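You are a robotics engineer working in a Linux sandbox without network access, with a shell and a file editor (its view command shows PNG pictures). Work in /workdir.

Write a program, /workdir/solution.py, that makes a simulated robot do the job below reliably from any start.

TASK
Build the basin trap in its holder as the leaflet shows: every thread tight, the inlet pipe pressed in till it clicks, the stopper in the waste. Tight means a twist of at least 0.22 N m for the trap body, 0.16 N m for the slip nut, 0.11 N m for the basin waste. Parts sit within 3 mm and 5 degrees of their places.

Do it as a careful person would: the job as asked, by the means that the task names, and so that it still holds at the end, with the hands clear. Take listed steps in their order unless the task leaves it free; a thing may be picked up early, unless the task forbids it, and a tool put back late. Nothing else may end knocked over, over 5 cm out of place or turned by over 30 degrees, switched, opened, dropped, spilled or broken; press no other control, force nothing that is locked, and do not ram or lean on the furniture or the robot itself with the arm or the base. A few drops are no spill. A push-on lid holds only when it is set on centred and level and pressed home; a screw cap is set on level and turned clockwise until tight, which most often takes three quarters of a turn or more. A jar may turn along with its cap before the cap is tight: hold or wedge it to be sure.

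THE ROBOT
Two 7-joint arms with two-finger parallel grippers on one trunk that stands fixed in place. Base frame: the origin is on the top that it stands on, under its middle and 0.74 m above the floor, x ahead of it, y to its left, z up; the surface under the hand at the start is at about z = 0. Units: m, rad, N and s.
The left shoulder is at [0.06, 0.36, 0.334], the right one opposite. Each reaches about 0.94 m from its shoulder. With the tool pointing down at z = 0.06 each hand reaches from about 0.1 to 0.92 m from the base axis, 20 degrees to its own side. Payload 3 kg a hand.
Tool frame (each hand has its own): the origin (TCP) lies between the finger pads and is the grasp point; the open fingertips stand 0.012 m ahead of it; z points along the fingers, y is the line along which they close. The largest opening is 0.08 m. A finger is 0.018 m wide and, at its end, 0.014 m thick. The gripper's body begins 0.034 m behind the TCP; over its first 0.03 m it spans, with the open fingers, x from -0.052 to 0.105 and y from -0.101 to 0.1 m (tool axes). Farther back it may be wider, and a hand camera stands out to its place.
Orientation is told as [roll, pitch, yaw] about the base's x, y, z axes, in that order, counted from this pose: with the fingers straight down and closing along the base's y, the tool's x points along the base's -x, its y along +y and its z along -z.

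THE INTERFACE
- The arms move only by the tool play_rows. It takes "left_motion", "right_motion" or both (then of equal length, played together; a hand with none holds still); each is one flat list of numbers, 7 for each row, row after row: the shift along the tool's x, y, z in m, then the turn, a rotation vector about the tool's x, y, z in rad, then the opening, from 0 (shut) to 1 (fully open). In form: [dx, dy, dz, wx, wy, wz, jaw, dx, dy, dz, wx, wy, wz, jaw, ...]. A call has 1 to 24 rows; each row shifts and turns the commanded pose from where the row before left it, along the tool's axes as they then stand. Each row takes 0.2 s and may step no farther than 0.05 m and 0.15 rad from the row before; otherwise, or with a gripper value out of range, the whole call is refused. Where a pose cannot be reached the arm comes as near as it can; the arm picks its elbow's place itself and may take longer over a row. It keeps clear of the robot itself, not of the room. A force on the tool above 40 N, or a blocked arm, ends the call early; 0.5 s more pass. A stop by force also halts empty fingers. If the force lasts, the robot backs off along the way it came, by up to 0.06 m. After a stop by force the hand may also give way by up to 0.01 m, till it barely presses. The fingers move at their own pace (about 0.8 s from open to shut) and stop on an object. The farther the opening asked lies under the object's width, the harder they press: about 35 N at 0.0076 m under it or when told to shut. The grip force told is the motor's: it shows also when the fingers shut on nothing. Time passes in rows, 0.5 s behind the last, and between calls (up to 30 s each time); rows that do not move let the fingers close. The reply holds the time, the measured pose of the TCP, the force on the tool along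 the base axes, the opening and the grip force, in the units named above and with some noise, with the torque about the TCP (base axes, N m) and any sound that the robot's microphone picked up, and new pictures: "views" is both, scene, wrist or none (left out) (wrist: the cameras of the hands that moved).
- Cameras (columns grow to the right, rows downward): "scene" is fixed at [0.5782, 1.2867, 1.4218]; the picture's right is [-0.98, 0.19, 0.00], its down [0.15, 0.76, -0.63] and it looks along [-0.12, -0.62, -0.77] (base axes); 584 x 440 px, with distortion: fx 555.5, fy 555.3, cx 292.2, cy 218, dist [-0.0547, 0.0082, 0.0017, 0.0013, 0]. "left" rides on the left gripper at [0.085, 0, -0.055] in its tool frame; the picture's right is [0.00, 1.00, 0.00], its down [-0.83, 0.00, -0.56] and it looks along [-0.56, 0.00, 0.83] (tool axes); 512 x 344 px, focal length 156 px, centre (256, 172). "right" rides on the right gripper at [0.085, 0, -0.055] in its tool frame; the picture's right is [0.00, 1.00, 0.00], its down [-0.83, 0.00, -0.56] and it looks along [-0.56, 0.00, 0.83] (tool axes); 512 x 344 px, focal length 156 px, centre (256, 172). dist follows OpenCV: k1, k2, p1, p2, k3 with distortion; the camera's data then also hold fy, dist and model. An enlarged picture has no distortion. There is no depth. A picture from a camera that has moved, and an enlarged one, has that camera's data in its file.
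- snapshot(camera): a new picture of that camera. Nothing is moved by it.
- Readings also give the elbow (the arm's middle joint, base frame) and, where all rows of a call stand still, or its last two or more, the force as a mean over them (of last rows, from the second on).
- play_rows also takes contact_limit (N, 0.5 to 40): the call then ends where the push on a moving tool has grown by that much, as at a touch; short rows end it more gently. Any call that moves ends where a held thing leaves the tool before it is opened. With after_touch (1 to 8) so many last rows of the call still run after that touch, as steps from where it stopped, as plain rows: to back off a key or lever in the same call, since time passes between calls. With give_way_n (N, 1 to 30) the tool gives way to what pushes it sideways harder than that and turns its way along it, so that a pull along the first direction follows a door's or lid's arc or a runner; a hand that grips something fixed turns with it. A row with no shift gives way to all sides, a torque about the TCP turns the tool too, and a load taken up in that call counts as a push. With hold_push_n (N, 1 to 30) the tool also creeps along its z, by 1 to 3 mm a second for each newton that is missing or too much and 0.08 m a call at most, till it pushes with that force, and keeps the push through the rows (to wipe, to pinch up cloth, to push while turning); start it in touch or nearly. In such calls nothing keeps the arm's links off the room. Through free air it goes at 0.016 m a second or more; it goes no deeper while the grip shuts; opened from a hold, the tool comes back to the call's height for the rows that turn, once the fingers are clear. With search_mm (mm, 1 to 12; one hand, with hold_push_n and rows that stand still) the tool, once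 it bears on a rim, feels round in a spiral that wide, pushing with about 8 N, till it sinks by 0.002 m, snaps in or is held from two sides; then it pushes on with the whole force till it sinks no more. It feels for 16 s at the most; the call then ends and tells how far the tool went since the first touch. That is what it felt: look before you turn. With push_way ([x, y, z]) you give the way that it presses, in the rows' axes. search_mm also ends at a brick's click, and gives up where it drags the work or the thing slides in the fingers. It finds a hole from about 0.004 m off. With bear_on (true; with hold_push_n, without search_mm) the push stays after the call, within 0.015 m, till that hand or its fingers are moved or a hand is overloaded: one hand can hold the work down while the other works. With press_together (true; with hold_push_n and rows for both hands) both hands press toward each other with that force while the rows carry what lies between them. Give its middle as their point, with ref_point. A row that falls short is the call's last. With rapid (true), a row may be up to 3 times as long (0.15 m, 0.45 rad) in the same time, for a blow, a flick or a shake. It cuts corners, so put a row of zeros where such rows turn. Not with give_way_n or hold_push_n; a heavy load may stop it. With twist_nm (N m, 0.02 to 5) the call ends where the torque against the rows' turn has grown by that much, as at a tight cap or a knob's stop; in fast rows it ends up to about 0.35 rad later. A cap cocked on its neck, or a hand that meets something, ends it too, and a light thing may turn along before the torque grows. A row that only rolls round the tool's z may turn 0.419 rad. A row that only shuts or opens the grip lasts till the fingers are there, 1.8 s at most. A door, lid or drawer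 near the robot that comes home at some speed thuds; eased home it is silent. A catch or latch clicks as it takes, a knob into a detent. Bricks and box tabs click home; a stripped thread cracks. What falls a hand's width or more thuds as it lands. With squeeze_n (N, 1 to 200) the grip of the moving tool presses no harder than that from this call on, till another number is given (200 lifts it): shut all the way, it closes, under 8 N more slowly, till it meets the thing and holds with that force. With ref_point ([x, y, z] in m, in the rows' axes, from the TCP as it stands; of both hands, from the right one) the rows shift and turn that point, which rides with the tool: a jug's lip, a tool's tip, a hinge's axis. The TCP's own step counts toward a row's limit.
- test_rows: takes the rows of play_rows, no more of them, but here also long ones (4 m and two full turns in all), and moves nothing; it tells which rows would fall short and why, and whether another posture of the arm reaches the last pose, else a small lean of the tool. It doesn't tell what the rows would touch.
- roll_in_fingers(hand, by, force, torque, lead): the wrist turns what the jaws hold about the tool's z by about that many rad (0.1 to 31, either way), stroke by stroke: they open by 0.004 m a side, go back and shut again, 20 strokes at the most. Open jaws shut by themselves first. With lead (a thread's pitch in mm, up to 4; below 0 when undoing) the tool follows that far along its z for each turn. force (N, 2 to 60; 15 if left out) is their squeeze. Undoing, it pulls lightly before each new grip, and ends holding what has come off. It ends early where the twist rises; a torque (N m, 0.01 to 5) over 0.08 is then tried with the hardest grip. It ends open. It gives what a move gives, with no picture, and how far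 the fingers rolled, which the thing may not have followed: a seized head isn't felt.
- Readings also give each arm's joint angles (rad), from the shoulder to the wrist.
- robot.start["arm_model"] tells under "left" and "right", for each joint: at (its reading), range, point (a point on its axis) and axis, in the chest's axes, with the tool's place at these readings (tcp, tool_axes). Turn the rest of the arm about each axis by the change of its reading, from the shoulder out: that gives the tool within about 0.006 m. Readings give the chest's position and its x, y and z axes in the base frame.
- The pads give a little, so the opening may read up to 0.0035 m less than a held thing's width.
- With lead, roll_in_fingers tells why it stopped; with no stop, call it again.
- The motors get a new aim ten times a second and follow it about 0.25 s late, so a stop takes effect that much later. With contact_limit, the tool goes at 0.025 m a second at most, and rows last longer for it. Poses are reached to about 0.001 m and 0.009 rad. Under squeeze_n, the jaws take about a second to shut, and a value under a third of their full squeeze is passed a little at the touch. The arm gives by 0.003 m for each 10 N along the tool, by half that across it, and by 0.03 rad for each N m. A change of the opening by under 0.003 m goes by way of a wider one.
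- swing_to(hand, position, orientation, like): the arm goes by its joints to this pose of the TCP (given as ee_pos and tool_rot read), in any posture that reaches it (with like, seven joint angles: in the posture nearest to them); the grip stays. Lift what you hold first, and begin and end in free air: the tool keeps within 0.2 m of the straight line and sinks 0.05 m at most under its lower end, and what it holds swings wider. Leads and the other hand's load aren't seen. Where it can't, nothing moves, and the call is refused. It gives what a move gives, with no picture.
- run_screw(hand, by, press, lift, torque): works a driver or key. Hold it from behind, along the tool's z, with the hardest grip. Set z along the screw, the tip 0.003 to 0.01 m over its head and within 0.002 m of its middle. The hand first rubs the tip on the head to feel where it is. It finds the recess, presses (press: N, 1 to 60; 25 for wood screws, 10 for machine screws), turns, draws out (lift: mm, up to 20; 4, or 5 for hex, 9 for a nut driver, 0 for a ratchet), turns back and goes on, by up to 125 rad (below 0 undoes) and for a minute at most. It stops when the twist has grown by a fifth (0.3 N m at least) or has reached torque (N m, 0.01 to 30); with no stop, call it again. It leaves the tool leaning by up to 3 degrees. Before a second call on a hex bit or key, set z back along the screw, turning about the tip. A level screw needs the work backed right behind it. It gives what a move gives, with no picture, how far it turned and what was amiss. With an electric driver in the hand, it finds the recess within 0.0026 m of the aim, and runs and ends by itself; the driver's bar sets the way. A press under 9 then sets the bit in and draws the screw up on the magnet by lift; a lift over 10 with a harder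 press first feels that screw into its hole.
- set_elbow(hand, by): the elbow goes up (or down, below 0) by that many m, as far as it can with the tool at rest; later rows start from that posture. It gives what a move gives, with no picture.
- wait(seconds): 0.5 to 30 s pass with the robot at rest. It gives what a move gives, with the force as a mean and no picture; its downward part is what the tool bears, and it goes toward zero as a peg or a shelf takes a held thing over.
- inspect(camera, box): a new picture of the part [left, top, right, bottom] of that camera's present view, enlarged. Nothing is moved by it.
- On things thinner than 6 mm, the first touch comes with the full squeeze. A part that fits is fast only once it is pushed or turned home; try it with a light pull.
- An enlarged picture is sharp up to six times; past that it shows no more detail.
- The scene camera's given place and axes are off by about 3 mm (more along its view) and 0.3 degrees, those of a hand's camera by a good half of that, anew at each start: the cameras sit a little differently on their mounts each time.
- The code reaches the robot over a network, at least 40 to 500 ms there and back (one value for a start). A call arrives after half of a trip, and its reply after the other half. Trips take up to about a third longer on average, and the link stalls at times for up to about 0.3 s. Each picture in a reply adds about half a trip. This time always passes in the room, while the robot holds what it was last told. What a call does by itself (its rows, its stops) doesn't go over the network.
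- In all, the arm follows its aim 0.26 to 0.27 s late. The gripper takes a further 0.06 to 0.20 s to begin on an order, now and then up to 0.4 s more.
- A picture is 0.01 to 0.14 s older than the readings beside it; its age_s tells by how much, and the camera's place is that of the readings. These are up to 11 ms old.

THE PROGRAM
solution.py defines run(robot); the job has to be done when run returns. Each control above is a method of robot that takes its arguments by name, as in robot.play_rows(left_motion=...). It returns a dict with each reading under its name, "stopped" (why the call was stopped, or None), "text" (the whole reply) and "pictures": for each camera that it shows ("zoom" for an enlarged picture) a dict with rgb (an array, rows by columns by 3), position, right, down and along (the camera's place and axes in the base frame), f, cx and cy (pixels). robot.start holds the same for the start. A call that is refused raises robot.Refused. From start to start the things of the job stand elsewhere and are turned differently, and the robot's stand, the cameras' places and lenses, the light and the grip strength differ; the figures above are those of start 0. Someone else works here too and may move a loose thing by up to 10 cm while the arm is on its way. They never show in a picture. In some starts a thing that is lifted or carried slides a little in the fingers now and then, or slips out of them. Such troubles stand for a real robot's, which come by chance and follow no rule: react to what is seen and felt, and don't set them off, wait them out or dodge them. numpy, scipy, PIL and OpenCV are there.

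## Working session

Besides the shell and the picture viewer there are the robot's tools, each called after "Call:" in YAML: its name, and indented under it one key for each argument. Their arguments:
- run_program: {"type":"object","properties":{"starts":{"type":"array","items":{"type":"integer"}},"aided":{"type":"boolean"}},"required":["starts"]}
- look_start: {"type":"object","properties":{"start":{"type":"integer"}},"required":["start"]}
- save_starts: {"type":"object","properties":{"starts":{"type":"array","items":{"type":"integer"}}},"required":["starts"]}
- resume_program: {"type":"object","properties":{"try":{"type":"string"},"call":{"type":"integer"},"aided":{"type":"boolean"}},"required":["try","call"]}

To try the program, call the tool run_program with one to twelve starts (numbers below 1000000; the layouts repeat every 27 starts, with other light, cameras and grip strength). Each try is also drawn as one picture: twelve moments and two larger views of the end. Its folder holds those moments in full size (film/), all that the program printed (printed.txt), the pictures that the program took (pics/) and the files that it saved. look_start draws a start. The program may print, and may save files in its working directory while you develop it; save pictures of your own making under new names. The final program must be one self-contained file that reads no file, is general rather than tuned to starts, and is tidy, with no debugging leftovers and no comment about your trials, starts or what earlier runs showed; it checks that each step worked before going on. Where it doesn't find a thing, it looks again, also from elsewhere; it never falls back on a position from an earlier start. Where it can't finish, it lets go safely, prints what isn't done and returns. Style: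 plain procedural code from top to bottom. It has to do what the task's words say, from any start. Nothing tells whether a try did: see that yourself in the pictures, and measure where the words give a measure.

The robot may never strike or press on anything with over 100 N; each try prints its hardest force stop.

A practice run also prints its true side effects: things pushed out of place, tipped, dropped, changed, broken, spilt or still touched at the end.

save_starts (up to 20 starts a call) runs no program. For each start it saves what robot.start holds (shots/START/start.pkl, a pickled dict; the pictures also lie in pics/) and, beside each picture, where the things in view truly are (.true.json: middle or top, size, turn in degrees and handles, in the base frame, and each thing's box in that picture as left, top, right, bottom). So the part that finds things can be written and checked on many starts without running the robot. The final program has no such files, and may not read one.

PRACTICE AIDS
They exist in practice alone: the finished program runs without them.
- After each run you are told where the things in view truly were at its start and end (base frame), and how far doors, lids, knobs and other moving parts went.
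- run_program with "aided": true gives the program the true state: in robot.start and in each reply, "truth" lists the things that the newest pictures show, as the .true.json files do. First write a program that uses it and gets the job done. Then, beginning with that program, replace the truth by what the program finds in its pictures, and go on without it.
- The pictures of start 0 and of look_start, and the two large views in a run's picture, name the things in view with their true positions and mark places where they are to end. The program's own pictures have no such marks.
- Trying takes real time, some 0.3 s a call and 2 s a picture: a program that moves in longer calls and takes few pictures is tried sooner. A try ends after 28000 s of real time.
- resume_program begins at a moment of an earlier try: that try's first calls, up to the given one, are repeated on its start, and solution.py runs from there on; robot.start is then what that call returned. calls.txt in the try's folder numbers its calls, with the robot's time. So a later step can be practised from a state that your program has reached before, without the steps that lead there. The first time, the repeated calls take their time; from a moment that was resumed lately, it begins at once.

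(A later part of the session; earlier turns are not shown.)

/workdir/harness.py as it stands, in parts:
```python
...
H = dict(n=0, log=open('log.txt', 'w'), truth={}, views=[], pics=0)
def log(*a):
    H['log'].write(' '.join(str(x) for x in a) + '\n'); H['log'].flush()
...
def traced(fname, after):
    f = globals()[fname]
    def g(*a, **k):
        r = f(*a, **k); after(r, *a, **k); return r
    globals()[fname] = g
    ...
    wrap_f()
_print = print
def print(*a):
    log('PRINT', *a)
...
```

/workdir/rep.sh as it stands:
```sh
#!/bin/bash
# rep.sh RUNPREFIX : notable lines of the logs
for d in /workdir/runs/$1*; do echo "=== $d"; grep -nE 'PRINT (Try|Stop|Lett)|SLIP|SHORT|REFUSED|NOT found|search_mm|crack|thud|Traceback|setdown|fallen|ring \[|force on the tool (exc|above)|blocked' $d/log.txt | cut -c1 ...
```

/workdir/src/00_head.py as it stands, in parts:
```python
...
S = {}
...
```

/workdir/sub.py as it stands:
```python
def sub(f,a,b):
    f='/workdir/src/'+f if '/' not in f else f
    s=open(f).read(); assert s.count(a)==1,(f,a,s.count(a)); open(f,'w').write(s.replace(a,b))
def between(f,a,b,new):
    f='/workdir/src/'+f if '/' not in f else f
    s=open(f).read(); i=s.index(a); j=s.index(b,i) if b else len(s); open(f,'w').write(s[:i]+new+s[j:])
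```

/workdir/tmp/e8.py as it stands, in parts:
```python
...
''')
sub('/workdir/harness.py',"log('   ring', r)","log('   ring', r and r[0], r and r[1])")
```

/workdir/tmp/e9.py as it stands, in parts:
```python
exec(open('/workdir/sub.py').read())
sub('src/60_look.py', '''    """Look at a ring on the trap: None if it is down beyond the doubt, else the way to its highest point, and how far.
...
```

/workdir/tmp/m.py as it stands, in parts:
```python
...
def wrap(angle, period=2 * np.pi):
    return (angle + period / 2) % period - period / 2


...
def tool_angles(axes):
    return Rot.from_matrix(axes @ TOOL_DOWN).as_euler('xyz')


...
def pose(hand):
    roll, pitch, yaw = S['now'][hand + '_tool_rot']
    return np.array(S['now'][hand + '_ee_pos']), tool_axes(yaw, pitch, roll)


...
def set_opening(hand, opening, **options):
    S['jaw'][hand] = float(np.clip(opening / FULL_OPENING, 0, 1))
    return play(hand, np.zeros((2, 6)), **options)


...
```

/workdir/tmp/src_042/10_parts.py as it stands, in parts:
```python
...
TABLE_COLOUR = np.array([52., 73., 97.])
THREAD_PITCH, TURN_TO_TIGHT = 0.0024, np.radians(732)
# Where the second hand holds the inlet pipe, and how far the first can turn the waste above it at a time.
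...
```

```bash
cd /workdir && python3 - <<'EOF'
exec(open('/workdir/sub.py').read())
sub('10_parts.py','np.radians(732)','np.radians(734)')
sub('/workdir/harness.py', '''_print = print
''', '''def yaws():
    return {k.split()[-1]: H['truth'][k].get('yaw') for k in ('trap cup', 'trap body', 'slip nut', 'inlet pipe', 'basin waste') if k in H['truth']}
traced('close_up', lambda r, *a: 'trap body' in S['built'] and log('   yaws', yaws()))
def probe(hand):
    if not os.getcwd().endswith(tuple(open('/workdir/tmp/probe.txt').read().split())): return
    set_opening(hand, 0, squeeze_n=60); y0 = tool_angles(pose(hand)[1])[2]; out = []
    for i in range(12):
        r = _play(hand, [[0, 0, 0, 0, 0, 0.015 * (i > 0)]] + [[0] * 6] * 4)
        out.append('%.3f:%.2f' % (wrap(y0 - tool_angles(pose(hand)[1])[2]), r[hand + '_torque'][2]))
        if abs(r[hand + '_torque'][2]) > 0.6: break
    log('PROBE', ' '.join(out)); set_opening(hand, S['now'][hand + '_opening'] + 0.012)
_play = play
def play(hand, steps, **k):
    r = _play(hand, steps, **k)
    if 'twist_nm' in k and 'torque grew' in str(r['stopped']): log('PROBE at stop', r[hand + '_torque']); probe(hand)
    return r
traced('roll', lambda r, hand, *a: 'torque asked' in str(r[1]) and probe(hand))
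_print = print
''')
EOF
echo "start43 start46" > tmp/probe.txt; ./mk.sh
```

```text
(no output)
```

Call:
run_program:
  starts: [43,45,46,68]
  aided: true

```text
start 43: the program ran to its end; ended at 1228 s after 561 calls; force stops 0; side effects: none; picture: runs/046_start43/film.png
truly, at the start (base frame, m): trap cup middle [0.438, 0.201, 0.026], turned -157.0 degrees; hair catcher middle [0.477, -0.026, 0.026], turned -146.0 degrees; cup seal middle [0.308, 0.24, 0.02], turned -118.0 degrees; dip pipe middle [0.265, -0.078, 0.055], turned 121.0 degrees; neck seal middle [0.273, 0.173, 0.021], turned -118.0 degrees; waste washer middle [0.241, 0.111, 0.02], turned -118.0 degrees; waste stopper middle [0.134, 0.03, 0.014], turned 46.0 degrees; trap body middle [0.457, 0.061, 0.037], turned 4.0 degrees; slip nut middle [0.156, -0.066, 0.012], turned -168.0 degrees; inlet pipe middle [0.378, -0.105, 0.024], turned -139.0 degrees; basin waste middle [0.37, -0.276, 0.019], turned -113.0 degrees; trap leaflet middle [0.637, -0.022, 0.133], turned -87.0 degrees; seal board middle [0.276, 0.178, 0.009], turned -118.0 degrees
truly, at the end (base frame, m): trap cup middle [0.34, 0.05, 0.036], turned -151.0 degrees; hair catcher middle [0.34, 0.05, 0.049], turned -99.0 degrees; cup seal middle [0.34, 0.05, 0.052], turned -55.0 degrees; dip pipe middle [0.339, 0.05, 0.095], turned -116.0 degrees; neck seal middle [0.34, 0.05, 0.134], turned -24.0 degrees; waste washer middle [0.341, 0.05, 0.171], turned -25.0 degrees; waste stopper middle [0.34, 0.051, 0.215], turned 46.0 degrees; trap body middle [0.34, 0.037, 0.091], turned -92.0 degrees; slip nut middle [0.34, 0.05, 0.13], turned 115.0 degrees; inlet pipe middle [0.34, 0.05, 0.158], turned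 -27.0 degrees; basin waste middle [0.34, 0.05, 0.191], turned 127.0 degrees; seal board middle [0.276, 0.178, 0.009], turned -118.0 degrees; trap leaflet middle [0.637, -0.022, 0.133], turned -87.0 degrees
[440] Trying again: the basin waste does not come tight
calls 561 time 1228.1

start 45: the program ran to its end; ended at 1001 s after 427 calls; force stops 0; side effects: none; picture: runs/046_start45/film.png
truly, at the start (base frame, m): trap cup middle [0.484, 0.179, 0.026], turned 113.0 degrees; hair catcher middle [0.449, 0.278, 0.026], turned 33.0 degrees; cup seal middle [0.421, 0.456, 0.02], turned -158.0 degrees; dip pipe middle [0.136, 0.053, 0.055], turned 153.0 degrees; neck seal middle [0.352, 0.427, 0.021], turned -158.0 degrees; waste washer middle [0.287, 0.401, 0.02], turned -158.0 degrees; waste stopper middle [0.199, 0.117, 0.014], turned 37.0 degrees; trap body middle [0.69, 0.23, 0.037], turned -22.0 degrees; slip nut middle [0.205, -0.165, 0.012], turned -164.0 degrees; inlet pipe middle [0.274, 0.26, 0.024], turned 119.0 degrees; basin waste middle [0.298, 0.014, 0.019], turned 112.0 degrees; trap leaflet middle [0.512, -0.082, 0.133], turned -134.0 degrees; seal board middle [0.356, 0.429, 0.009], turned -158.0 degrees
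truly, at the end (base frame, m): trap cup middle [0.346, 0.148, 0.036], turned 104.0 degrees; cup seal middle [0.346, 0.148, 0.052], turned -161.0 degrees; dip pipe middle [0.347, 0.148, 0.095], turned -30.0 degrees; neck seal middle [0.347, 0.147, 0.134], turned -90.0 degrees; waste stopper middle [0.347, 0.147, 0.215], turned 7.0 degrees; trap body middle [0.338, 0.138, 0.091], turned -132.0 degrees; slip nut middle [0.346, 0.148, 0.13], turned 56.0 degrees; inlet pipe middle [0.347, 0.148, 0.158], turned -154.0 degrees; basin waste middle [0.347, 0.148, 0.191], turned 49.0 degrees; trap leaflet middle [0.512, -0.082, 0.133], turned -134.0 degrees; seal board middle [0.356, 0.429, 0.009], turned -158.0 degrees
calls 427 time 1001.1

start 46: the program ran to its end; ended at 937 s after 457 calls; force stops 0; side effects: none; picture: runs/046_start46/film.png
truly, at the start (base frame, m): trap cup middle [0.361, 0.209, 0.026], turned -26.0 degrees; hair catcher middle [0.203, 0.065, 0.026], turned 156.0 degrees; cup seal middle [0.218, 0.292, 0.02], turned -78.0 degrees; dip pipe middle [0.208, -0.018, 0.055], turned 124.0 degrees; neck seal middle [0.234, 0.219, 0.021], turned -78.0 degrees; waste washer middle [0.248, 0.15, 0.02], turned -78.0 degrees; waste stopper middle [0.274, -0.169, 0.014], turned -132.0 degrees; trap body middle [0.442, 0.342, 0.037], turned -144.0 degrees; slip nut middle [0.363, -0.131, 0.012], turned -10.0 degrees; inlet pipe middle [0.431, -0.021, 0.024], turned -179.0 degrees; basin waste middle [0.112, 0.06, 0.019], turned -157.0 degrees; trap leaflet middle [0.611, -0.107, 0.133], turned -102.0 degrees
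truly, at the end (base frame, m): trap cup middle [0.29, 0.0, 0.036], turned 149.0 degrees; hair catcher middle [0.289, 0.0, 0.049], turned 82.0 degrees; cup seal middle [0.29, 0.0, 0.052], turned -91.0 degrees; dip pipe middle [0.289, 0.0, 0.095], turned 26.0 degrees; neck seal middle [0.289, 0.001, 0.134], turned 133.0 degrees; waste washer middle [0.289, 0.001, 0.171], turned 167.0 degrees; waste stopper middle [0.289, 0.001, 0.215], turned -132.0 degrees; trap body middle [0.288, -0.013, 0.091], turned -98.0 degrees; slip nut middle [0.29, 0.0, 0.13], turned -109.0 degrees; inlet pipe middle [0.289, 0.0, 0.158], turned 93.0 degrees; basin waste middle [0.29, 0.0, 0.191], turned -11.0 degrees; trap leaflet middle [0.611, -0.107, 0.133], turned -102.0 degrees; seal board middle [0.233, 0.224, 0.009], turned -78.0 degrees
calls 457 time 937.4

start 68: the program ran to its end; ended at 1262 s after 540 calls; force stops 0; side effects: none; picture: runs/046_start68/film.png
truly, at the start (base frame, m): trap cup middle [0.424, 0.145, 0.026], turned 77.0 degrees; hair catcher middle [0.548, 0.194, 0.026], turned -17.0 degrees; cup seal middle [0.346, 0.357, 0.02], turned -125.0 degrees; dip pipe middle [0.26, -0.097, 0.055], turned 163.0 degrees; neck seal middle [0.304, 0.295, 0.021], turned -125.0 degrees; waste washer middle [0.264, 0.238, 0.02], turned -125.0 degrees; waste stopper middle [0.097, 0.029, 0.014], turned 111.0 degrees; trap body middle [0.466, 0.278, 0.037], turned 157.0 degrees; slip nut middle [0.336, -0.033, 0.012], turned 70.0 degrees; inlet pipe middle [0.174, 0.189, 0.024], turned -61.0 degrees; basin waste middle [0.181, -0.008, 0.019], turned -28.0 degrees; trap leaflet middle [0.57, -0.098, 0.133], turned -132.0 degrees; seal board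 middle [0.306, 0.299, 0.009], turned -125.0 degrees
truly, at the end (base frame, m): trap cup middle [0.276, 0.078, 0.036], turned 103.0 degrees; hair catcher middle [0.275, 0.078, 0.049], turned -63.0 degrees; cup seal middle [0.276, 0.078, 0.052], turned 161.0 degrees; dip pipe middle [0.275, 0.078, 0.095], turned 90.0 degrees; neck seal middle [0.275, 0.078, 0.134], turned 179.0 degrees; waste washer middle [0.275, 0.078, 0.171], turned -149.0 degrees; waste stopper middle [0.275, 0.078, 0.215], turned 59.0 degrees; trap body middle [0.266, 0.068, 0.091], turned -135.0 degrees; slip nut middle [0.276, 0.078, 0.13], turned -17.0 degrees; inlet pipe middle [0.275, 0.078, 0.158], turned -149.0 degrees; basin waste middle [0.275, 0.078, 0.191], turned 37.0 degrees; seal board middle [0.306, 0.299, 0.009], turned -125.0 degrees; trap leaflet middle [0.57, -0.098, 0.133], turned -132.0 degrees
[236] Trying again: the slip nut slipped from the fingers
calls 540 time 1261.7
```

```bash
cd /workdir; for s in 43 46; do grep -h PROBE runs/046_start$s/log.txt; done; for s in 43 45 46 68; do echo == $s; grep -E "yaws|Done" runs/046_start$s/log.txt | tr -d "'{}" | awk '/Done/{printf "[%s] ", $NF; next} {k=$3" "$5; if(k!=p){printf "%s ", k}; p=k} END{print ""}'; done; ./rep.sh 046 170
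```

```text
PROBE 0.000:-0.03 0.014:0.02 0.031:0.02 0.046:0.00 0.053:0.34 0.065:0.38 0.082:0.32 0.094:0.31 0.112:0.32 0.128:0.30 0.142:0.31 0.159:0.27
PROBE 0.000:0.00 0.018:0.03 0.032:0.01 0.049:0.02 0.056:0.20 0.063:0.44 0.072:0.68
PROBE at stop [0.03, -0.04, -0.11]
PROBE 0.000:-0.10 0.010:0.16 0.022:0.20 0.038:0.19 0.054:0.25 0.067:0.22 0.081:0.28 0.095:0.30 0.109:0.24 0.129:0.30 0.143:0.31 0.157:0.22
PROBE 0.000:-0.01 0.018:0.00 0.032:0.01 0.046:0.04 0.063:0.04 0.067:0.20 0.077:0.50 0.090:0.51 0.103:0.53 0.121:0.49 0.136:0.50 0.150:0.38
PROBE 0.000:0.03 0.013:0.00 0.031:-0.01 0.044:0.10 0.049:0.41 0.055:0.65
PROBE at stop [-0.03, -0.01, -0.07]
PROBE 0.000:-0.05 0.009:0.11 0.021:0.11 0.037:0.20 0.049:0.14 0.068:0.18 0.079:0.17 0.094:0.17 0.108:0.29 0.122:0.28 0.141:0.30 0.152:0.23
== 43
[cup] [catcher] [seal] -153.0, -90.0, [body] -152.0, -89.0, [pipe] [seal] -153.0, -93.0, [nut] [pipe] [washer] -150.0, -90.0, -152.0, -93.0, -151.0, -92.0, [waste] [stopper] 
== 45
[cup] [catcher] [seal] 102.0, -130.0, [body] 103.0, -129.0, [pipe] [seal] 106.0, -130.0, [nut] [pipe] [washer] 104.0, -132.0, [waste] [stopper] 
== 46
[cup] [catcher] [seal] 147.0, -90.0, [body] [pipe] [seal] 149.0, -98.0, [nut] [pipe] [washer] 147.0, -100.0, 149.0, -98.0, [waste] [stopper] 
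== 68
[cup] [catcher] [seal] 104.0, -133.0, [body] 105.0, -133.0, [pipe] [seal] 106.0, -132.0, [nut] [pipe] [washer] 103.0, -135.0, [waste] [stopper] 
=== /workdir/runs/046_start43
529:   SHORT 0.0047 0.012 [ 0.79  0.02  0.19  2.38 -0.02  0.74 -0.6 ] right joints allow a turn about the tool's z of: [2.618, -2.967]
534:   SHORT 0.0064 0.015 [ 0.76  0.02  0.22  2.38 -0.03  0.74 -0.59] right joints allow a turn about the tool's z of: [2.618, -2.967]
539:   SHORT 0.0070 0.018 [ 0.74  0.02  0.25  2.39 -0.03  0.74 -0.58] right joints allow a turn about the tool's z of: [2.618, -2.967]
544:   SHORT 0.0065 0.010 [ 0.71  0.02  0.28  2.39 -0.02  0.74 -0.6 ] right joints allow a turn about the tool's z of: [2.618, -2.967]
549:   SHORT 0.0074 0.018 [ 0.69  0.02  0.3   2.39 -0.03  0.74 -0.59] right joints allow a turn about the tool's z of: [2.618, -2.967]
554:   SHORT 0.0072 0.025 [ 0.67  0.02  0.32  2.38 -0.04  0.74 -0.58] right joints allow a turn about the tool's z of: [2.618, -2.967]
559:   SHORT 0.0079 0.027 [ 0.65  0.02  0.34  2.38 -0.04  0.76 -0.58] right joints allow a turn about the tool's z of: [2.618, -2.967]
564:   SHORT 0.0080 0.025 [ 0.64  0.02  0.36  2.39 -0.04  0.74 -0.58] right joints allow a turn about the tool's z of: [2.618, -2.967]
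569:   SHORT 0.0069 0.018 [ 0.62  0.02  0.37  2.39 -0.03  0.74 -0.59] right joints allow a turn about the tool's z of: [2.618, -2.967]
574:   SHORT 0.0080 0.025 [ 0.61  0.02  0.38  2.39 -0.04  0.74 -0.58] right joints allow a turn about the tool's z of: [2.618, -2.967]
579:   SHORT 0.0080 0.011 [ 0.6   0.02  0.39  2.39 -0.03  0.74 -0.58] right joints allow a turn about the tool's z of: [2.618, -2.967]
584:   SHORT 0.0083 0.022 [ 0.59  0.02  0.41  2.39 -0.04  0.74 -0.59] right joints allow a turn about the tool's z of: [2.618, -2.967]
589:   SHORT 0.0096 0.026 [ 0.58  0.03  0.42  2.38 -0.04  0.75 -0.58] right joints allow a turn about the tool's z of: [2.618, -2.967]
594:   SHORT 0.0094 0.030 [ 0.57  0.03  0.43  2.38 -0.05  0.76 -0.56] right joints allow a turn about the tool's z of: [2.618, -2.967]
599:   SHORT 0.0098 0.024 [ 0.56  0.02  0.44  2.38 -0.04  0.76 -0.58] right joints allow a turn about the tool's z of: [2.618, -2.967]
604:   SHORT 0.0100 0.019 [ 0.55  0.03  0.44  2.38 -0.03  0.75 -0.57] right joints allow a turn about the tool's z of: [2.618, -2.967]
610:   SHORT 0.0127 0.018 [ 0.56 -0.05  0.44  2.35  0.01  0.86  0.49] right joints allow a turn about the tool's z of: [1.571, -4.014]
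613:PRINT Trying again: the basin waste does not come tight
719:   setdown [ 0.24 -0.12  0.  ] tilt=0.00 cost=0.72 angles [-0.0007  0.6107  0.5234]
748:   fallen waste stopper q=0.78 mid [ 0.2404 -0.1208  0.0143] axis [0.   0.01 1.  ] TRUE {'centre': [0.24, -0.12, 0.014], 'size': [0.042, 0.042, 0.027], 'yaw': 1.0, 't
=== /workdir/runs/046_start45
147:   SHORT 0.0045 0.000 [-0.29  0.1   0.02  2.79  0.    0.25 -1.92] left joints allow a turn about the tool's z of: [2.618, -4.712]
325:   fallen slip nut q=0.09 mid [ 0.1905 -0.1926  0.024 ] axis [ 0.05  1.   -0.01] TRUE {'centre': [0.166, -0.22, 0.012], 'size': [0.05, 0.05, 0.023], 'yaw': -167.0, 't
336:   fallen slip nut q=0.90 mid [ 0.1667 -0.2197  0.0113] axis [-0.01  0.01  1.  ] TRUE {'centre': [0.166, -0.22, 0.012], 'size': [0.05, 0.05, 0.023], 'yaw': -167.0, 't
344:   fallen slip nut q=0.90 mid [ 0.1664 -0.2191  0.0121] axis [0.01 0.   1.  ] TRUE {'centre': [0.166, -0.22, 0.012], 'size': [0.05, 0.05, 0.023], 'yaw': -167.0, 'tilt
=== /workdir/runs/046_start46
463:   setdown [0.375 0.315 0.   ] tilt=0.00 cost=1.39 angles [ 0.0027 -0.601   1.3082]
485:   fallen basin waste q=0.84 mid [0.374  0.3154 0.017 ] axis [-0. -0.  1.] TRUE {'centre': [0.375, 0.316, 0.019], 'size': [0.058, 0.058, 0.037], 'yaw': 23.0, 'tilt': 
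=== /workdir/runs/046_start68
341:236 t=498.4 swing_to SLIP slip nut [0.3566, 0.0384, 0.2411] thud
342:PRINT Trying again: the slip nut slipped from the fingers
351:   fallen slip nut q=0.89 mid [0.3715 0.0332 0.0125] axis [ 0.01  0.   -1.  ] TRUE {'centre': [0.373, 0.033, 0.012], 'size': [0.05, 0.05, 0.023], 'yaw': 25.0, 'tilt':
359:   fallen slip nut q=0.84 mid [0.3733 0.0331 0.0117] axis [ 0.01 -0.   -1.  ] TRUE {'centre': [0.373, 0.033, 0.012], 'size': [0.05, 0.05, 0.023], 'yaw': 25.0, 'tilt':
368:   setdown [0.4256 0.1848 0.0294] tilt=1.82 cost=1.15 angles [ 0.0064  0.8182 -1.0596]
393:   fallen slip nut q=0.82 mid [0.4098 0.1816 0.0264] axis [ 0.47 -0.88 -0.02] TRUE {'centre': [0.411, 0.181, 0.025], 'size': [0.05, 0.05, 0.023], 'yaw': -152.0, 'tilt
403:   fallen slip nut q=0.91 mid [0.4101 0.1809 0.0254] axis [-0.47  0.88 -0.01] TRUE {'centre': [0.411, 0.181, 0.025], 'size': [0.05, 0.05, 0.023], 'yaw': -152.0, 'tilt
412:   fallen slip nut q=0.88 mid [0.4094 0.1822 0.0281] axis [-0.47  0.88  0.  ] TRUE {'centre': [0.411, 0.181, 0.025], 'size': [0.05, 0.05, 0.023], 'yaw': -152.0, 'tilt
421:   setdown [0.4234 0.1891 0.014 ] tilt=0.60 cost=0.47 angles [ 0.0009 -0.3696  2.0945]
440:   fallen slip nut q=0.87 mid [0.4219 0.1895 0.0122] axis [ 0.01 -0.    1.  ] TRUE {'centre': [0.422, 0.19, 0.012], 'size': [0.05, 0.05, 0.023], 'yaw': -131.0, 'tilt'
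702:   setdown [ 0.2282 -0.0769  0.0043] tilt=0.27 cost=0.96 angles [-0.0003  0.8135 -0.5237]
731:   fallen waste stopper q=0.80 mid [ 0.2297 -0.0778  0.0139] axis [ 0.   -0.01  1.  ] TRUE {'centre': [0.229, -0.077, 0.014], 'size': [0.042, 0.042, 0.027], 'yaw': 12
```

```bash
cd /workdir && awk '/== secure .* basin waste/{f=1} /Done: basin waste/{f=0} f' runs/046_start43/log.txt | grep -vE "swing_to|wait|TEXT" | cut -c1-215 | awk 'NR<=62 || NR>=100' | head -120
```

```text
== secure left basin waste
331 t=634.9 roll_in_fingers l {'by': 1.5, 'force': 25, 'torque': 0.16, 'lead': 2.4}  -> [0.3392 0.0496 0.213 ] op=0.0722 F=[-0.4, -0.7, 0.3]   rolled 1.501
332 t=637.7 play_rows l  x11 d=[ 0.2  0.6 -0. ] w=-1.43 jaw=0.072 -> [0.3397 0.0494 0.2134] op=0.0722 F=[0.6, 0.2, 0.1]   
333 t=667.2 roll_in_fingers l {'by': 7.592, 'force': 25, 'torque': 0.16, 'lead': 2.4}  -> [0.3394 0.0495 0.2121] op=0.0708 F=[-0.6, 0.1, -0.8]   rolled 7.592
334 t=669.8 play_rows l  x10 d=[0.1 0.5 0. ] w=-1.36 jaw=0.071 -> [0.3393 0.0493 0.2118] op=0.0708 F=[-0.2, -0.2, 0.2]   
335 t=699.6 roll_in_fingers l {'by': 7.592, 'force': 25, 'torque': 0.16, 'lead': 2.4}  -> [0.3386 0.049  0.2107] op=0.0727 F=[-0.2, 0.2, 1.1]   rolled 7.592
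336 t=702.2 play_rows l  x10 d=[0.9 0.7 0. ] w=-1.31 jaw=0.073 -> [0.3398 0.0482 0.2108] op=0.0727 F=[-0.7, -0.3, -0.6]   
337 t=703.4 play_rows l  x2 d=[0. 0. 0.] w=0.00 jaw=0.080 -> [0.3397 0.0482 0.2107] op=0.0796 F=[1.1, -1.1, -0.4]   
338 t=704.5 play_rows l  x2 d=[  0.    0.2 -45.3] w=0.00 jaw=0.080 -> [0.3394 0.0488 0.2551] op=0.0796 F=[-0.7, 0.2, 0.3]   
== tighten_waste
343 t=715.1 play_rows l  x2 d=[0. 0. 0.] w=0.00 jaw=0.060 -> [0.3762 0.1132 0.16  ] op=0.0597 F=[0.8, 0.0, -0.5]   
344 t=717.7 play_rows l {'contact_limit': 6} x2 d=[ 0.1 -0.2 49.9] w=-0.00 jaw=0.060 -> [0.3499 0.0702 0.1578] op=0.0597 F=[0.0, -0.3, 0.0]   
345 t=718.9 play_rows l {'contact_limit': 6} x1 d=[ 1.5  1.  12.5] w=-0.00 jaw=0.060 -> [0.3451 0.0591 0.1551] op=0.0597 F=[-1.0, 0.0, -0.7]   
346 t=719.8 play_rows l {'contact_limit': 6} x1 d=[-0.4 -0.4  7.3] w=-0.00 jaw=0.060 -> [0.3421 0.0533 0.1549] op=0.0597 F=[0.6, -0.1, -0.6]   
347 t=721.4 play_rows l {'squeeze_n': 25} x2 d=[0. 0. 0.] w=0.00 jaw=0.000 -> [0.3418 0.053  0.1552] op=0.0309 F=[0.6, 0.8, 0.5]   
351 t=728.2 play_rows r  x2 d=[0. 0. 0.] w=0.00 jaw=0.080 -> [0.34   0.0493 0.2559] op=0.0801 F=[-0.1, -0.2, 0.6]   
352 t=729.0 play_rows r  x1 d=[ 0.   0.  -0.1] w=0.00 jaw=0.080 -> [0.34   0.0492 0.2559] op=0.0801 F=[-0.5, 0.0, -0.9]   
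353 t=-1.0 inspect r {'box': [185, 126, 327, 221]}  pic#49   
   yaws {'cup': -153.0, 'body': -93.0, 'nut': 113.0, 'pipe': 138.0, 'waste': -19.0}
   fit basin waste q=0.76 foot [0.3392 0.0496 0.1751] moved [-0.1 -0.  -0.4] tilt=0.009 err_mm=[-0.8  0.6 -0.9] 
   on_trap basin waste 0.0024199980452478897
354 t=732.0 play_rows r {'contact_limit': 6} x1 d=[-0.3  0.7 24.8] w=-0.00 jaw=0.080 -> [0.3393 0.0491 0.2321] op=0.0801 F=[0.3, 0.1, 0.3]   
355 t=733.1 play_rows r {'contact_limit': 6} x1 d=[-0.7  0.1 14. ] w=-0.00 jaw=0.080 -> [0.3398 0.0507 0.2171] op=0.0801 F=[-0.4, 0.3, 0.2]   
356 t=734.0 play_rows r {'contact_limit': 6} x1 d=[ 0.9 -0.2  6. ] w=0.01 jaw=0.080 -> [0.339  0.0501 0.2112] op=0.0801 F=[0.4, 0.9, 0.1]   
357 t=735.6 play_rows r  x4 d=[0. 0. 0.] w=-0.55 jaw=0.080 -> [0.3401 0.05   0.2112] op=0.0801 F=[-0.1, -0.2, 0.0]   
358 t=737.0 play_rows r {'squeeze_n': 25} x2 d=[0. 0. 0.] w=0.00 jaw=0.000 -> [0.3399 0.0498 0.211 ] op=0.0569 F=[-0.3, 0.2, 0.2]   
359 t=742.1 play_rows r {'twist_nm': 0.16} x22 d=[0. 0. 0.] w=1.10 jaw=0.000 -> [0.3402 0.0495 0.2105] op=0.0569 F=[-1.0, 0.2, -0.4]   
360 t=743.3 play_rows r  x2 d=[0. 0. 0.] w=0.00 jaw=0.069 -> [0.3402 0.0495 0.2104] op=0.0689 F=[0.4, -0.3, 0.6]   
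361 t=745.6 play_rows r  x8 d=[ 0.2  1.3 -0.8] w=-1.10 jaw=0.069 -> [0.3385 0.0508 0.2115] op=0.0689 F=[-0.4, 0.7, 0.2]   
362 t=747.0 play_rows r {'squeeze_n': 25} x2 d=[0. 0. 0.] w=0.00 jaw=0.000 -> [0.3392 0.0508 0.2126] op=0.0576 F=[1.6, -1.1, 3.2]   
363 t=752.0 play_rows r {'twist_nm': 0.16} x22 d=[0. 0. 0.] w=1.10 jaw=0.000 -> [0.3393 0.0493 0.2126] op=0.0572 F=[3.6, -1.2, 2.4]   
364 t=754.1 play_rows r  x2 d=[0. 0. 0.] w=0.00 jaw=0.069 -> [0.3401 0.0494 0.2123] op=0.0694 F=[0.7, -0.4, -0.2]   
365 t=756.3 play_rows r  x8 d=[0.  1.2 1.1] w=-1.09 jaw=0.069 -> [0.3369 0.0508 0.2114] op=0.0694 F=[0.0, -0.6, 0.1]   
366 t=757.7 play_rows r {'squeeze_n': 25} x2 d=[0. 0. 0.] w=0.00 jaw=0.000 -> [0.338  0.0511 0.2114] op=0.0577 F=[2.4, -0.9, 0.1]   
367 t=762.8 play_rows r {'twist_nm': 0.16} x22 d=[0. 0. 0.] w=1.10 jaw=0.000 -> [0.339  0.05   0.2112] op=0.0577 F=[5.7, -2.5, -0.2]   
368 t=764.9 play_rows r  x2 d=[0. 0. 0.] w=0.00 jaw=0.069 -> [0.3404 0.0497 0.2111] op=0.0694 F=[0.8, -0.1, -0.3]   
369 t=767.1 play_rows r  x8 d=[ 0.4  1.3 -0.1] w=-1.10 jaw=0.069 -> [0.3358 0.0519 0.2115] op=0.0694 F=[-0.3, -1.0, 0.9]   
370 t=769.0 play_rows r {'squeeze_n': 25} x2 d=[0. 0. 0.] w=0.00 jaw=0.000 -> [0.3373 0.0515 0.2119] op=0.0579 F=[2.6, 0.1, -0.4]   
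371 t=774.1 play_rows r {'twist_nm': 0.16} x22 d=[0. 0. 0.] w=1.10 jaw=0.000 -> [0.3388 0.0503 0.2116] op=0.0579 F=[6.4, -2.0, 1.2]   
372 t=776.2 play_rows r  x2 d=[0. 0. 0.] w=0.00 jaw=0.069 -> [0.3406 0.0499 0.2114] op=0.0688 F=[0.0, -0.3, -0.8]   
373 t=778.5 play_rows r  x8 d=[0.7 1.4 0.2] w=-1.10 jaw=0.069 -> [0.3347 0.0516 0.2123] op=0.0688 F=[-0.7, 1.1, 0.9]   
   SHORT 0.0047 0.012 [ 0.79  0.02  0.19  2.38 -0.02  0.74 -0.6 ] right joints allow a turn about the tool's z of: [2.618, -2.967]
374 t=780.2 play_rows r {'squeeze_n': 25} x2 d=[0. 0. 0.] w=0.00 jaw=0.000 -> [0.3364 0.0513 0.2124] op=0.0579 F=[5.3, -1.1, 1.8]   
375 t=785.3 play_rows r {'twist_nm': 0.16} x22 d=[0. 0. 0.] w=1.10 jaw=0.000 -> [0.3378 0.0506 0.2119] op=0.0579 F=[7.1, -2.3, 2.0]   
376 t=787.9 play_rows r  x2 d=[0. 0. 0.] w=0.00 jaw=0.069 -> [0.3399 0.0498 0.2122] op=0.0686 F=[0.4, 0.3, -0.1]   
377 t=790.1 play_rows r  x8 d=[0.2 0.9 1. ] w=-1.10 jaw=0.069 -> [0.3332 0.0527 0.2108] op=0.0687 F=[0.4, -0.7, -0.4]   
   SHORT 0.0064 0.015 [ 0.76  0.02  0.22  2.38 -0.03  0.74 -0.59] right joints allow a turn about the tool's z of: [2.618, -2.967]
378 t=791.8 play_rows r {'squeeze_n': 25} x2 d=[0. 0. 0.] w=0.00 jaw=0.000 -> [0.3355 0.0529 0.2114] op=0.0572 F=[7.1, 1.2, 0.3]   
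379 t=796.9 play_rows r {'twist_nm': 0.16} x22 d=[0. 0. 0.] w=1.10 jaw=0.000 -> [0.3368 0.0503 0.2116] op=0.0557 F=[11.0, -3.4, -0.2]   
380 t=799.5 play_rows r  x2 d=[0. 0. 0.] w=0.00 jaw=0.069 -> [0.3397 0.0503 0.2112] op=0.0691 F=[0.2, 0.8, -1.0]   
381 t=801.8 play_rows r  x8 d=[0.5 0.4 0. ] w=-1.10 jaw=0.069 -> [0.3323 0.052  0.211 ] op=0.0691 F=[0.5, 0.3, 0.9]   
   SHORT 0.0070 0.018 [ 0.74  0.02  0.25  2.39 -0.03  0.74 -0.58] right joints allow a turn about the tool's z of: [2.618, -2.967]
382 t=803.5 play_rows r {'squeeze_n': 25} x2 d=[0. 0. 0.] w=0.00 jaw=0.000 -> [0.3347 0.0519 0.2115] op=0.0560 F=[7.5, 0.6, 0.5]   
383 t=808.6 play_rows r {'twist_nm': 0.16} x22 d=[0. 0. 0.] w=1.10 jaw=0.000 -> [0.3365 0.0514 0.2116] op=0.0560 F=[11.4, -3.6, 1.6]   
384 t=810.8 play_rows r  x2 d=[0. 0. 0.] w=0.00 jaw=0.069 -> [0.3389 0.0509 0.2113] op=0.0687 F=[-1.0, 0.7, 0.5]   
385 t=813.0 play_rows r  x8 d=[ 0.6 -0.5  0.1] w=-1.09 jaw=0.069 -> [0.3326 0.0513 0.2106] op=0.0688 F=[0.7, 0.9, 1.1]   
   SHORT 0.0065 0.010 [ 0.71  0.02  0.28  2.39 -0.02  0.74 -0.6 ] right joints allow a turn about the tool's z of: [2.618, -2.967]
386 t=815.0 play_rows r {'squeeze_n': 25} x2 d=[0. 0. 0.] w=0.00 jaw=0.000 -> [0.3352 0.0512 0.2115] op=0.0558 F=[6.6, 1.6, 1.8]   
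387 t=820.1 play_rows r {'twist_nm': 0.16} x22 d=[0. 0. 0.] w=1.10 jaw=0.000 -> [0.3364 0.0495 0.2118] op=0.0557 F=[10.5, -2.7, 0.7]   
388 t=822.7 play_rows r  x2 d=[0. 0. 0.] w=0.00 jaw=0.069 -> [0.3398 0.049  0.2114] op=0.0691 F=[0.0, 0.5, 0.0]   
389 t=825.0 play_rows r  x8 d=[-0.4  1.2  0.2] w=-1.10 jaw=0.069 -> [0.3319 0.052  0.211 ] op=0.0692 F=[0.3, 0.3, -0.6]   
   SHORT 0.0074 0.018 [ 0.69  0.02  0.3   2.39 -0.03  0.74 -0.59] right joints allow a turn about the tool's z of: [2.618, -2.967]
420 t=915.6 play_rows r  x2 d=[0. 0. 0.] w=0.00 jaw=0.069 -> [0.3397 0.0497 0.2114] op=0.0690 F=[-0.7, -0.3, -0.3]   
421 t=917.9 play_rows r  x8 d=[0.1 0.8 0.2] w=-1.10 jaw=0.069 -> [0.3301 0.0538 0.2108] op=0.0693 F=[2.6, -1.2, 0.0]   
   SHORT 0.0096 0.026 [ 0.58  0.03  0.42  2.38 -0.04  0.75 -0.58] right joints allow a turn about the tool's z of: [2.618, -2.967]
422 t=919.8 play_rows r {'squeeze_n': 25} x2 d=[0. 0. 0.] w=0.00 jaw=0.000 -> [0.3327 0.0529 0.2118] op=0.0560 F=[9.5, -1.1, 0.4]   
423 t=925.6 play_rows r {'twist_nm': 0.16} x22 d=[0. 0. 0.] w=1.10 jaw=0.000 -> [0.3351 0.0515 0.2117] op=0.0558 F=[14.8, -4.8, 1.2]   
424 t=928.3 play_rows r  x2 d=[0. 0. 0.] w=0.00 jaw=0.069 -> [0.3392 0.0497 0.2114] op=0.0690 F=[-0.2, -0.5, 0.2]   
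425 t=930.5 play_rows r  x8 d=[-0.2  0.4  0.2] w=-1.10 jaw=0.069 -> [0.3305 0.0539 0.2101] op=0.0693 F=[1.1, -0.3, -0.5]   
   SHORT 0.0094 0.030 [ 0.57  0.03  0.43  2.38 -0.05  0.76 -0.56] right joints allow a turn about the tool's z of: [2.618, -2.967]
426 t=932.0 play_rows r {'squeeze_n': 25} x2 d=[0. 0. 0.] w=0.00 jaw=0.000 -> [0.3336 0.0534 0.2107] op=0.0562 F=[8.1, -1.2, 1.7]   
427 t=937.0 play_rows r {'twist_nm': 0.16} x22 d=[0. 0. 0.] w=1.10 jaw=0.000 -> [0.3349 0.0506 0.2105] op=0.0561 F=[15.3, -4.7, 0.6]   
428 t=939.5 play_rows r  x2 d=[0. 0. 0.] w=0.00 jaw=0.069 -> [0.3395 0.05   0.21  ] op=0.0688 F=[-0.6, 0.1, 0.3]   
429 t=941.8 play_rows r  x8 d=[ 0.2  0.4 -1.2] w=-1.10 jaw=0.069 -> [0.3301 0.054  0.2124] op=0.0696 F=[3.1, -0.3, 0.3]   
   SHORT 0.0098 0.024 [ 0.56  0.02  0.44  2.38 -0.04  0.76 -0.58] right joints allow a turn about the tool's z of: [2.618, -2.967]
430 t=943.5 play_rows r {'squeeze_n': 25} x2 d=[0. 0. 0.] w=0.00 jaw=0.000 -> [0.3322 0.0533 0.2135] op=0.0565 F=[9.3, -0.5, 0.6]   
431 t=948.5 play_rows r {'twist_nm': 0.16} x22 d=[0. 0. 0.] w=1.10 jaw=0.000 -> [0.3343 0.0507 0.2129] op=0.0559 F=[14.2, -6.3, -0.4]   
432 t=951.0 play_rows r  x2 d=[0. 0. 0.] w=0.00 jaw=0.069 -> [0.339  0.05   0.2121] op=0.0687 F=[0.1, 0.4, 0.0]   
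433 t=953.3 play_rows r  x8 d=[-0.1  0.1  0.9] w=-1.10 jaw=0.069 -> [0.3298 0.0541 0.2114] op=0.0696 F=[2.5, 0.0, -0.1]   
   SHORT 0.0100 0.019 [ 0.55  0.03  0.44  2.38 -0.03  0.75 -0.57] right joints allow a turn about the tool's z of: [2.618, -2.967]
434 t=954.7 play_rows r {'squeeze_n': 25} x2 d=[0. 0. 0.] w=0.00 jaw=0.000 -> [0.3321 0.0545 0.2121] op=0.0565 F=[9.4, -1.3, 0.5]   
435 t=960.1 play_rows r {'twist_nm': 0.16} x22 d=[0. 0. 0.] w=1.10 jaw=0.000 -> [0.3346 0.0518 0.2117] op=0.0557 F=[15.0, -7.3, 0.9]   
436 t=962.7 play_rows r  x2 d=[0. 0. 0.] w=0.00 jaw=0.069 -> [0.3392 0.0504 0.2114] op=0.0688 F=[0.2, 0.4, 0.0]   
437 t=964.4 play_rows r  x2 d=[0. 0. 0.] w=0.00 jaw=0.080 -> [0.3393 0.0504 0.2113] op=0.0798 F=[-0.2, -0.5, 0.1]   
438 t=965.4 play_rows r  x2 d=[  0.    0.  -40.8] w=0.00 jaw=0.080 -> [0.3275 0.0551 0.2518] op=0.0798 F=[-0.4, 0.4, 0.5]   
   SHORT 0.0127 0.018 [ 0.56 -0.05  0.44  2.35  0.01  0.86  0.49] right joints allow a turn about the tool's z of: [1.571, -4.014]
439 t=966.8 play_rows l  x2 d=[0. 0. 0.] w=0.00 jaw=0.060 -> [0.3418 0.0531 0.155 ] op=0.0597 F=[-0.5, 0.5, 0.3]   
440 t=968.1 play_rows l  x3 d=[  0.3  -0.4 -69.4] w=0.00 jaw=0.060 -> [0.375  0.1135 0.1601] op=0.0597 F=[-0.3, 0.2, 0.1]   
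PRINT Trying again: the basin waste does not come tight
441 t=969.1 play_rows r  x2 d=[0. 0. 0.] w=0.00 jaw=0.080 -> [0.3279 0.0552 0.2516] op=0.0798 F=[-0.3, -0.7, -0.3]   
442 t=969.9 play_rows r  x1 d=[ 0.  -0.  -0.5] w=0.00 jaw=0.080 -> [0.329  0.0547 0.2527] op=0.0798 F=[0.4, 0.8, 1.1]   
== secure right basin waste
443 t=-1.0 inspect r {'box': [177, 135, 317, 228]}  pic#50   
   yaws {'cup': -150.0, 'body': -90.0, 'nut': 117.0, 'pipe': 134.0, 'waste': 15.0}
   fit basin waste q=0.78 foot [0.341  0.0498 0.1731] moved [ 0.2  0.2 -0.4] tilt=0.000 err_mm=[-0.  -0.2  0.1] 
   on_trap basin waste 0.00010407864540981408
449 t=980.8 play_rows r  x2 d=[0. 0. 0.] w=0.00 jaw=0.080 -> [0.3408 0.0504 0.2499] op=0.0798 F=[-0.1, 0.3, -0.1]   
450 t=981.6 play_rows r  x1 d=[ 0.  -0.  -0.2] w=0.00 jaw=0.080 -> [0.3408 0.0504 0.2499] op=0.0798 F=[-1.3, 0.6, -0.1]   
451 t=-1.0 inspect r {'box': [183, 128, 330, 226]}  pic#51   
   yaws {'cup': -150.0, 'body': -90.0, 'nut': 117.0, 'pipe': 134.0, 'waste': 15.0}
   fit basin waste q=0.67 foot [0.3402 0.0503 0.173 ] moved [-0.3 -0.1 -0. ] tilt=0.016 err_mm=[-0.8  0.3 -0. ] 
   on_trap basin waste 0.00044083641131873396
452 t=983.6 play_rows r {'contact_limit': 6} x1 d=[-0.1  0.  20.9] w=-0.00 jaw=0.080 -> [0.3412 0.0503 0.2293] op=0.0798 F=[-0.6, 0.4, 0.0]   
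453 t=984.7 play_rows r {'contact_limit': 6} x1 d=[-0.1  0.5 13.3] w=0.01 jaw=0.080 -> [0.3416 0.0502 0.2155] op=0.0798 F=[0.8, -0.5, -0.5]   
454 t=985.6 play_rows r {'contact_limit': 6} x1 d=[-0.2  0.8  6.5] w=-0.00 jaw=0.080 -> [0.3393 0.0501 0.2095] op=0.0798 F=[0.1, 1.2, 0.0]   
455 t=993.2 roll_in_fingers r {'by': 1.5, 'force': 25, 'torque': 0.16, 'lead': 2.4}  -> [0.3397 0.05   0.2092] op=0.0711 F=[0.0, 0.0, -0.4]   rolled 1.501
456 t=996.5 play_rows r  x13 d=[ 0.2  0.3 -0. ] w=-1.69 jaw=0.071 -> [0.3387 0.0504 0.2086] op=0.0711 F=[0.0, -1.3, 0.4]   
457 t=1026.3 roll_in_fingers r {'by': 7.592, 'force': 25, 'torque': 0.16, 'lead': 2.4}  -> [0.3391 0.0509 0.2073] op=0.0722 F=[-0.1, -0.5, 1.0]   rolled 7.592
458 t=1029.0 play_rows r  x10 d=[ 0.5 -0.5 -0. ] w=-1.32 jaw=0.072 -> [0.3397 0.05   0.2077] op=0.0722 F=[0.0, 0.0, 0.0]   
459 t=1058.8 roll_in_fingers r {'by': 7.592, 'force': 25, 'torque': 0.16, 'lead': 2.4}  -> [0.3397 0.0509 0.2064] op=0.0720 F=[-0.2, -0.7, 0.3]   rolled 7.592
460 t=1061.4 play_rows r  x10 d=[ 0.8 -0.1  0. ] w=-1.30 jaw=0.072 -> [0.3388 0.0497 0.2061] op=0.0720 F=[0.0, 0.2, -0.1]   
461 t=1063.1 play_rows r  x2 d=[0. 0. 0.] w=0.00 jaw=0.080 -> [0.3388 0.0496 0.206 ] op=0.0798 F=[-0.4, -0.3, -0.2]   
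462 t=1064.1 play_rows r  x2 d=[  0.   -0.2 -44. ] w=0.00 jaw=0.080 -> [0.3393 0.0488 0.25  ] op=0.0798 F=[-0.1, -0.1, 0.0]   
== tighten_waste
469 t=1077.7 play_rows l  x2 d=[0. 0. 0.] w=0.00 jaw=0.060 -> [0.3757 0.1137 0.1598] op=0.0597 F=[-0.1, -0.1, -0.1]   
470 t=1080.3 play_rows l {'contact_limit': 6} x2 d=[-0.1  0.5 50.1] w=0.00 jaw=0.060 -> [0.3501 0.0696 0.1563] op=0.0597 F=[-0.3, 0.0, 0.3]   
471 t=1081.4 play_rows l {'contact_limit': 6} x1 d=[-0.   0.6 12. ] w=0.00 jaw=0.060 -> [0.3448 0.0585 0.155 ] op=0.0597 F=[-0.7, -0.2, 0.3]   
472 t=1082.3 play_rows l {'contact_limit': 6} x1 d=[-0.5 -0.4  6.6] w=-0.00 jaw=0.060 -> [0.3414 0.0543 0.1558] op=0.0597 F=[0.1, 0.8, -0.2]   
473 t=1083.8 play_rows l {'squeeze_n': 25} x2 d=[0. 0. 0.] w=0.00 jaw=0.000 -> [0.3413 0.0542 0.1555] op=0.0310 F=[0.9, 0.6, -0.6]   
477 t=1090.1 play_rows r  x2 d=[0. 0. 0.] w=0.00 jaw=0.080 -> [0.3396 0.0492 0.25  ] op=0.0798 F=[-1.1, 0.7, -0.3]   
```

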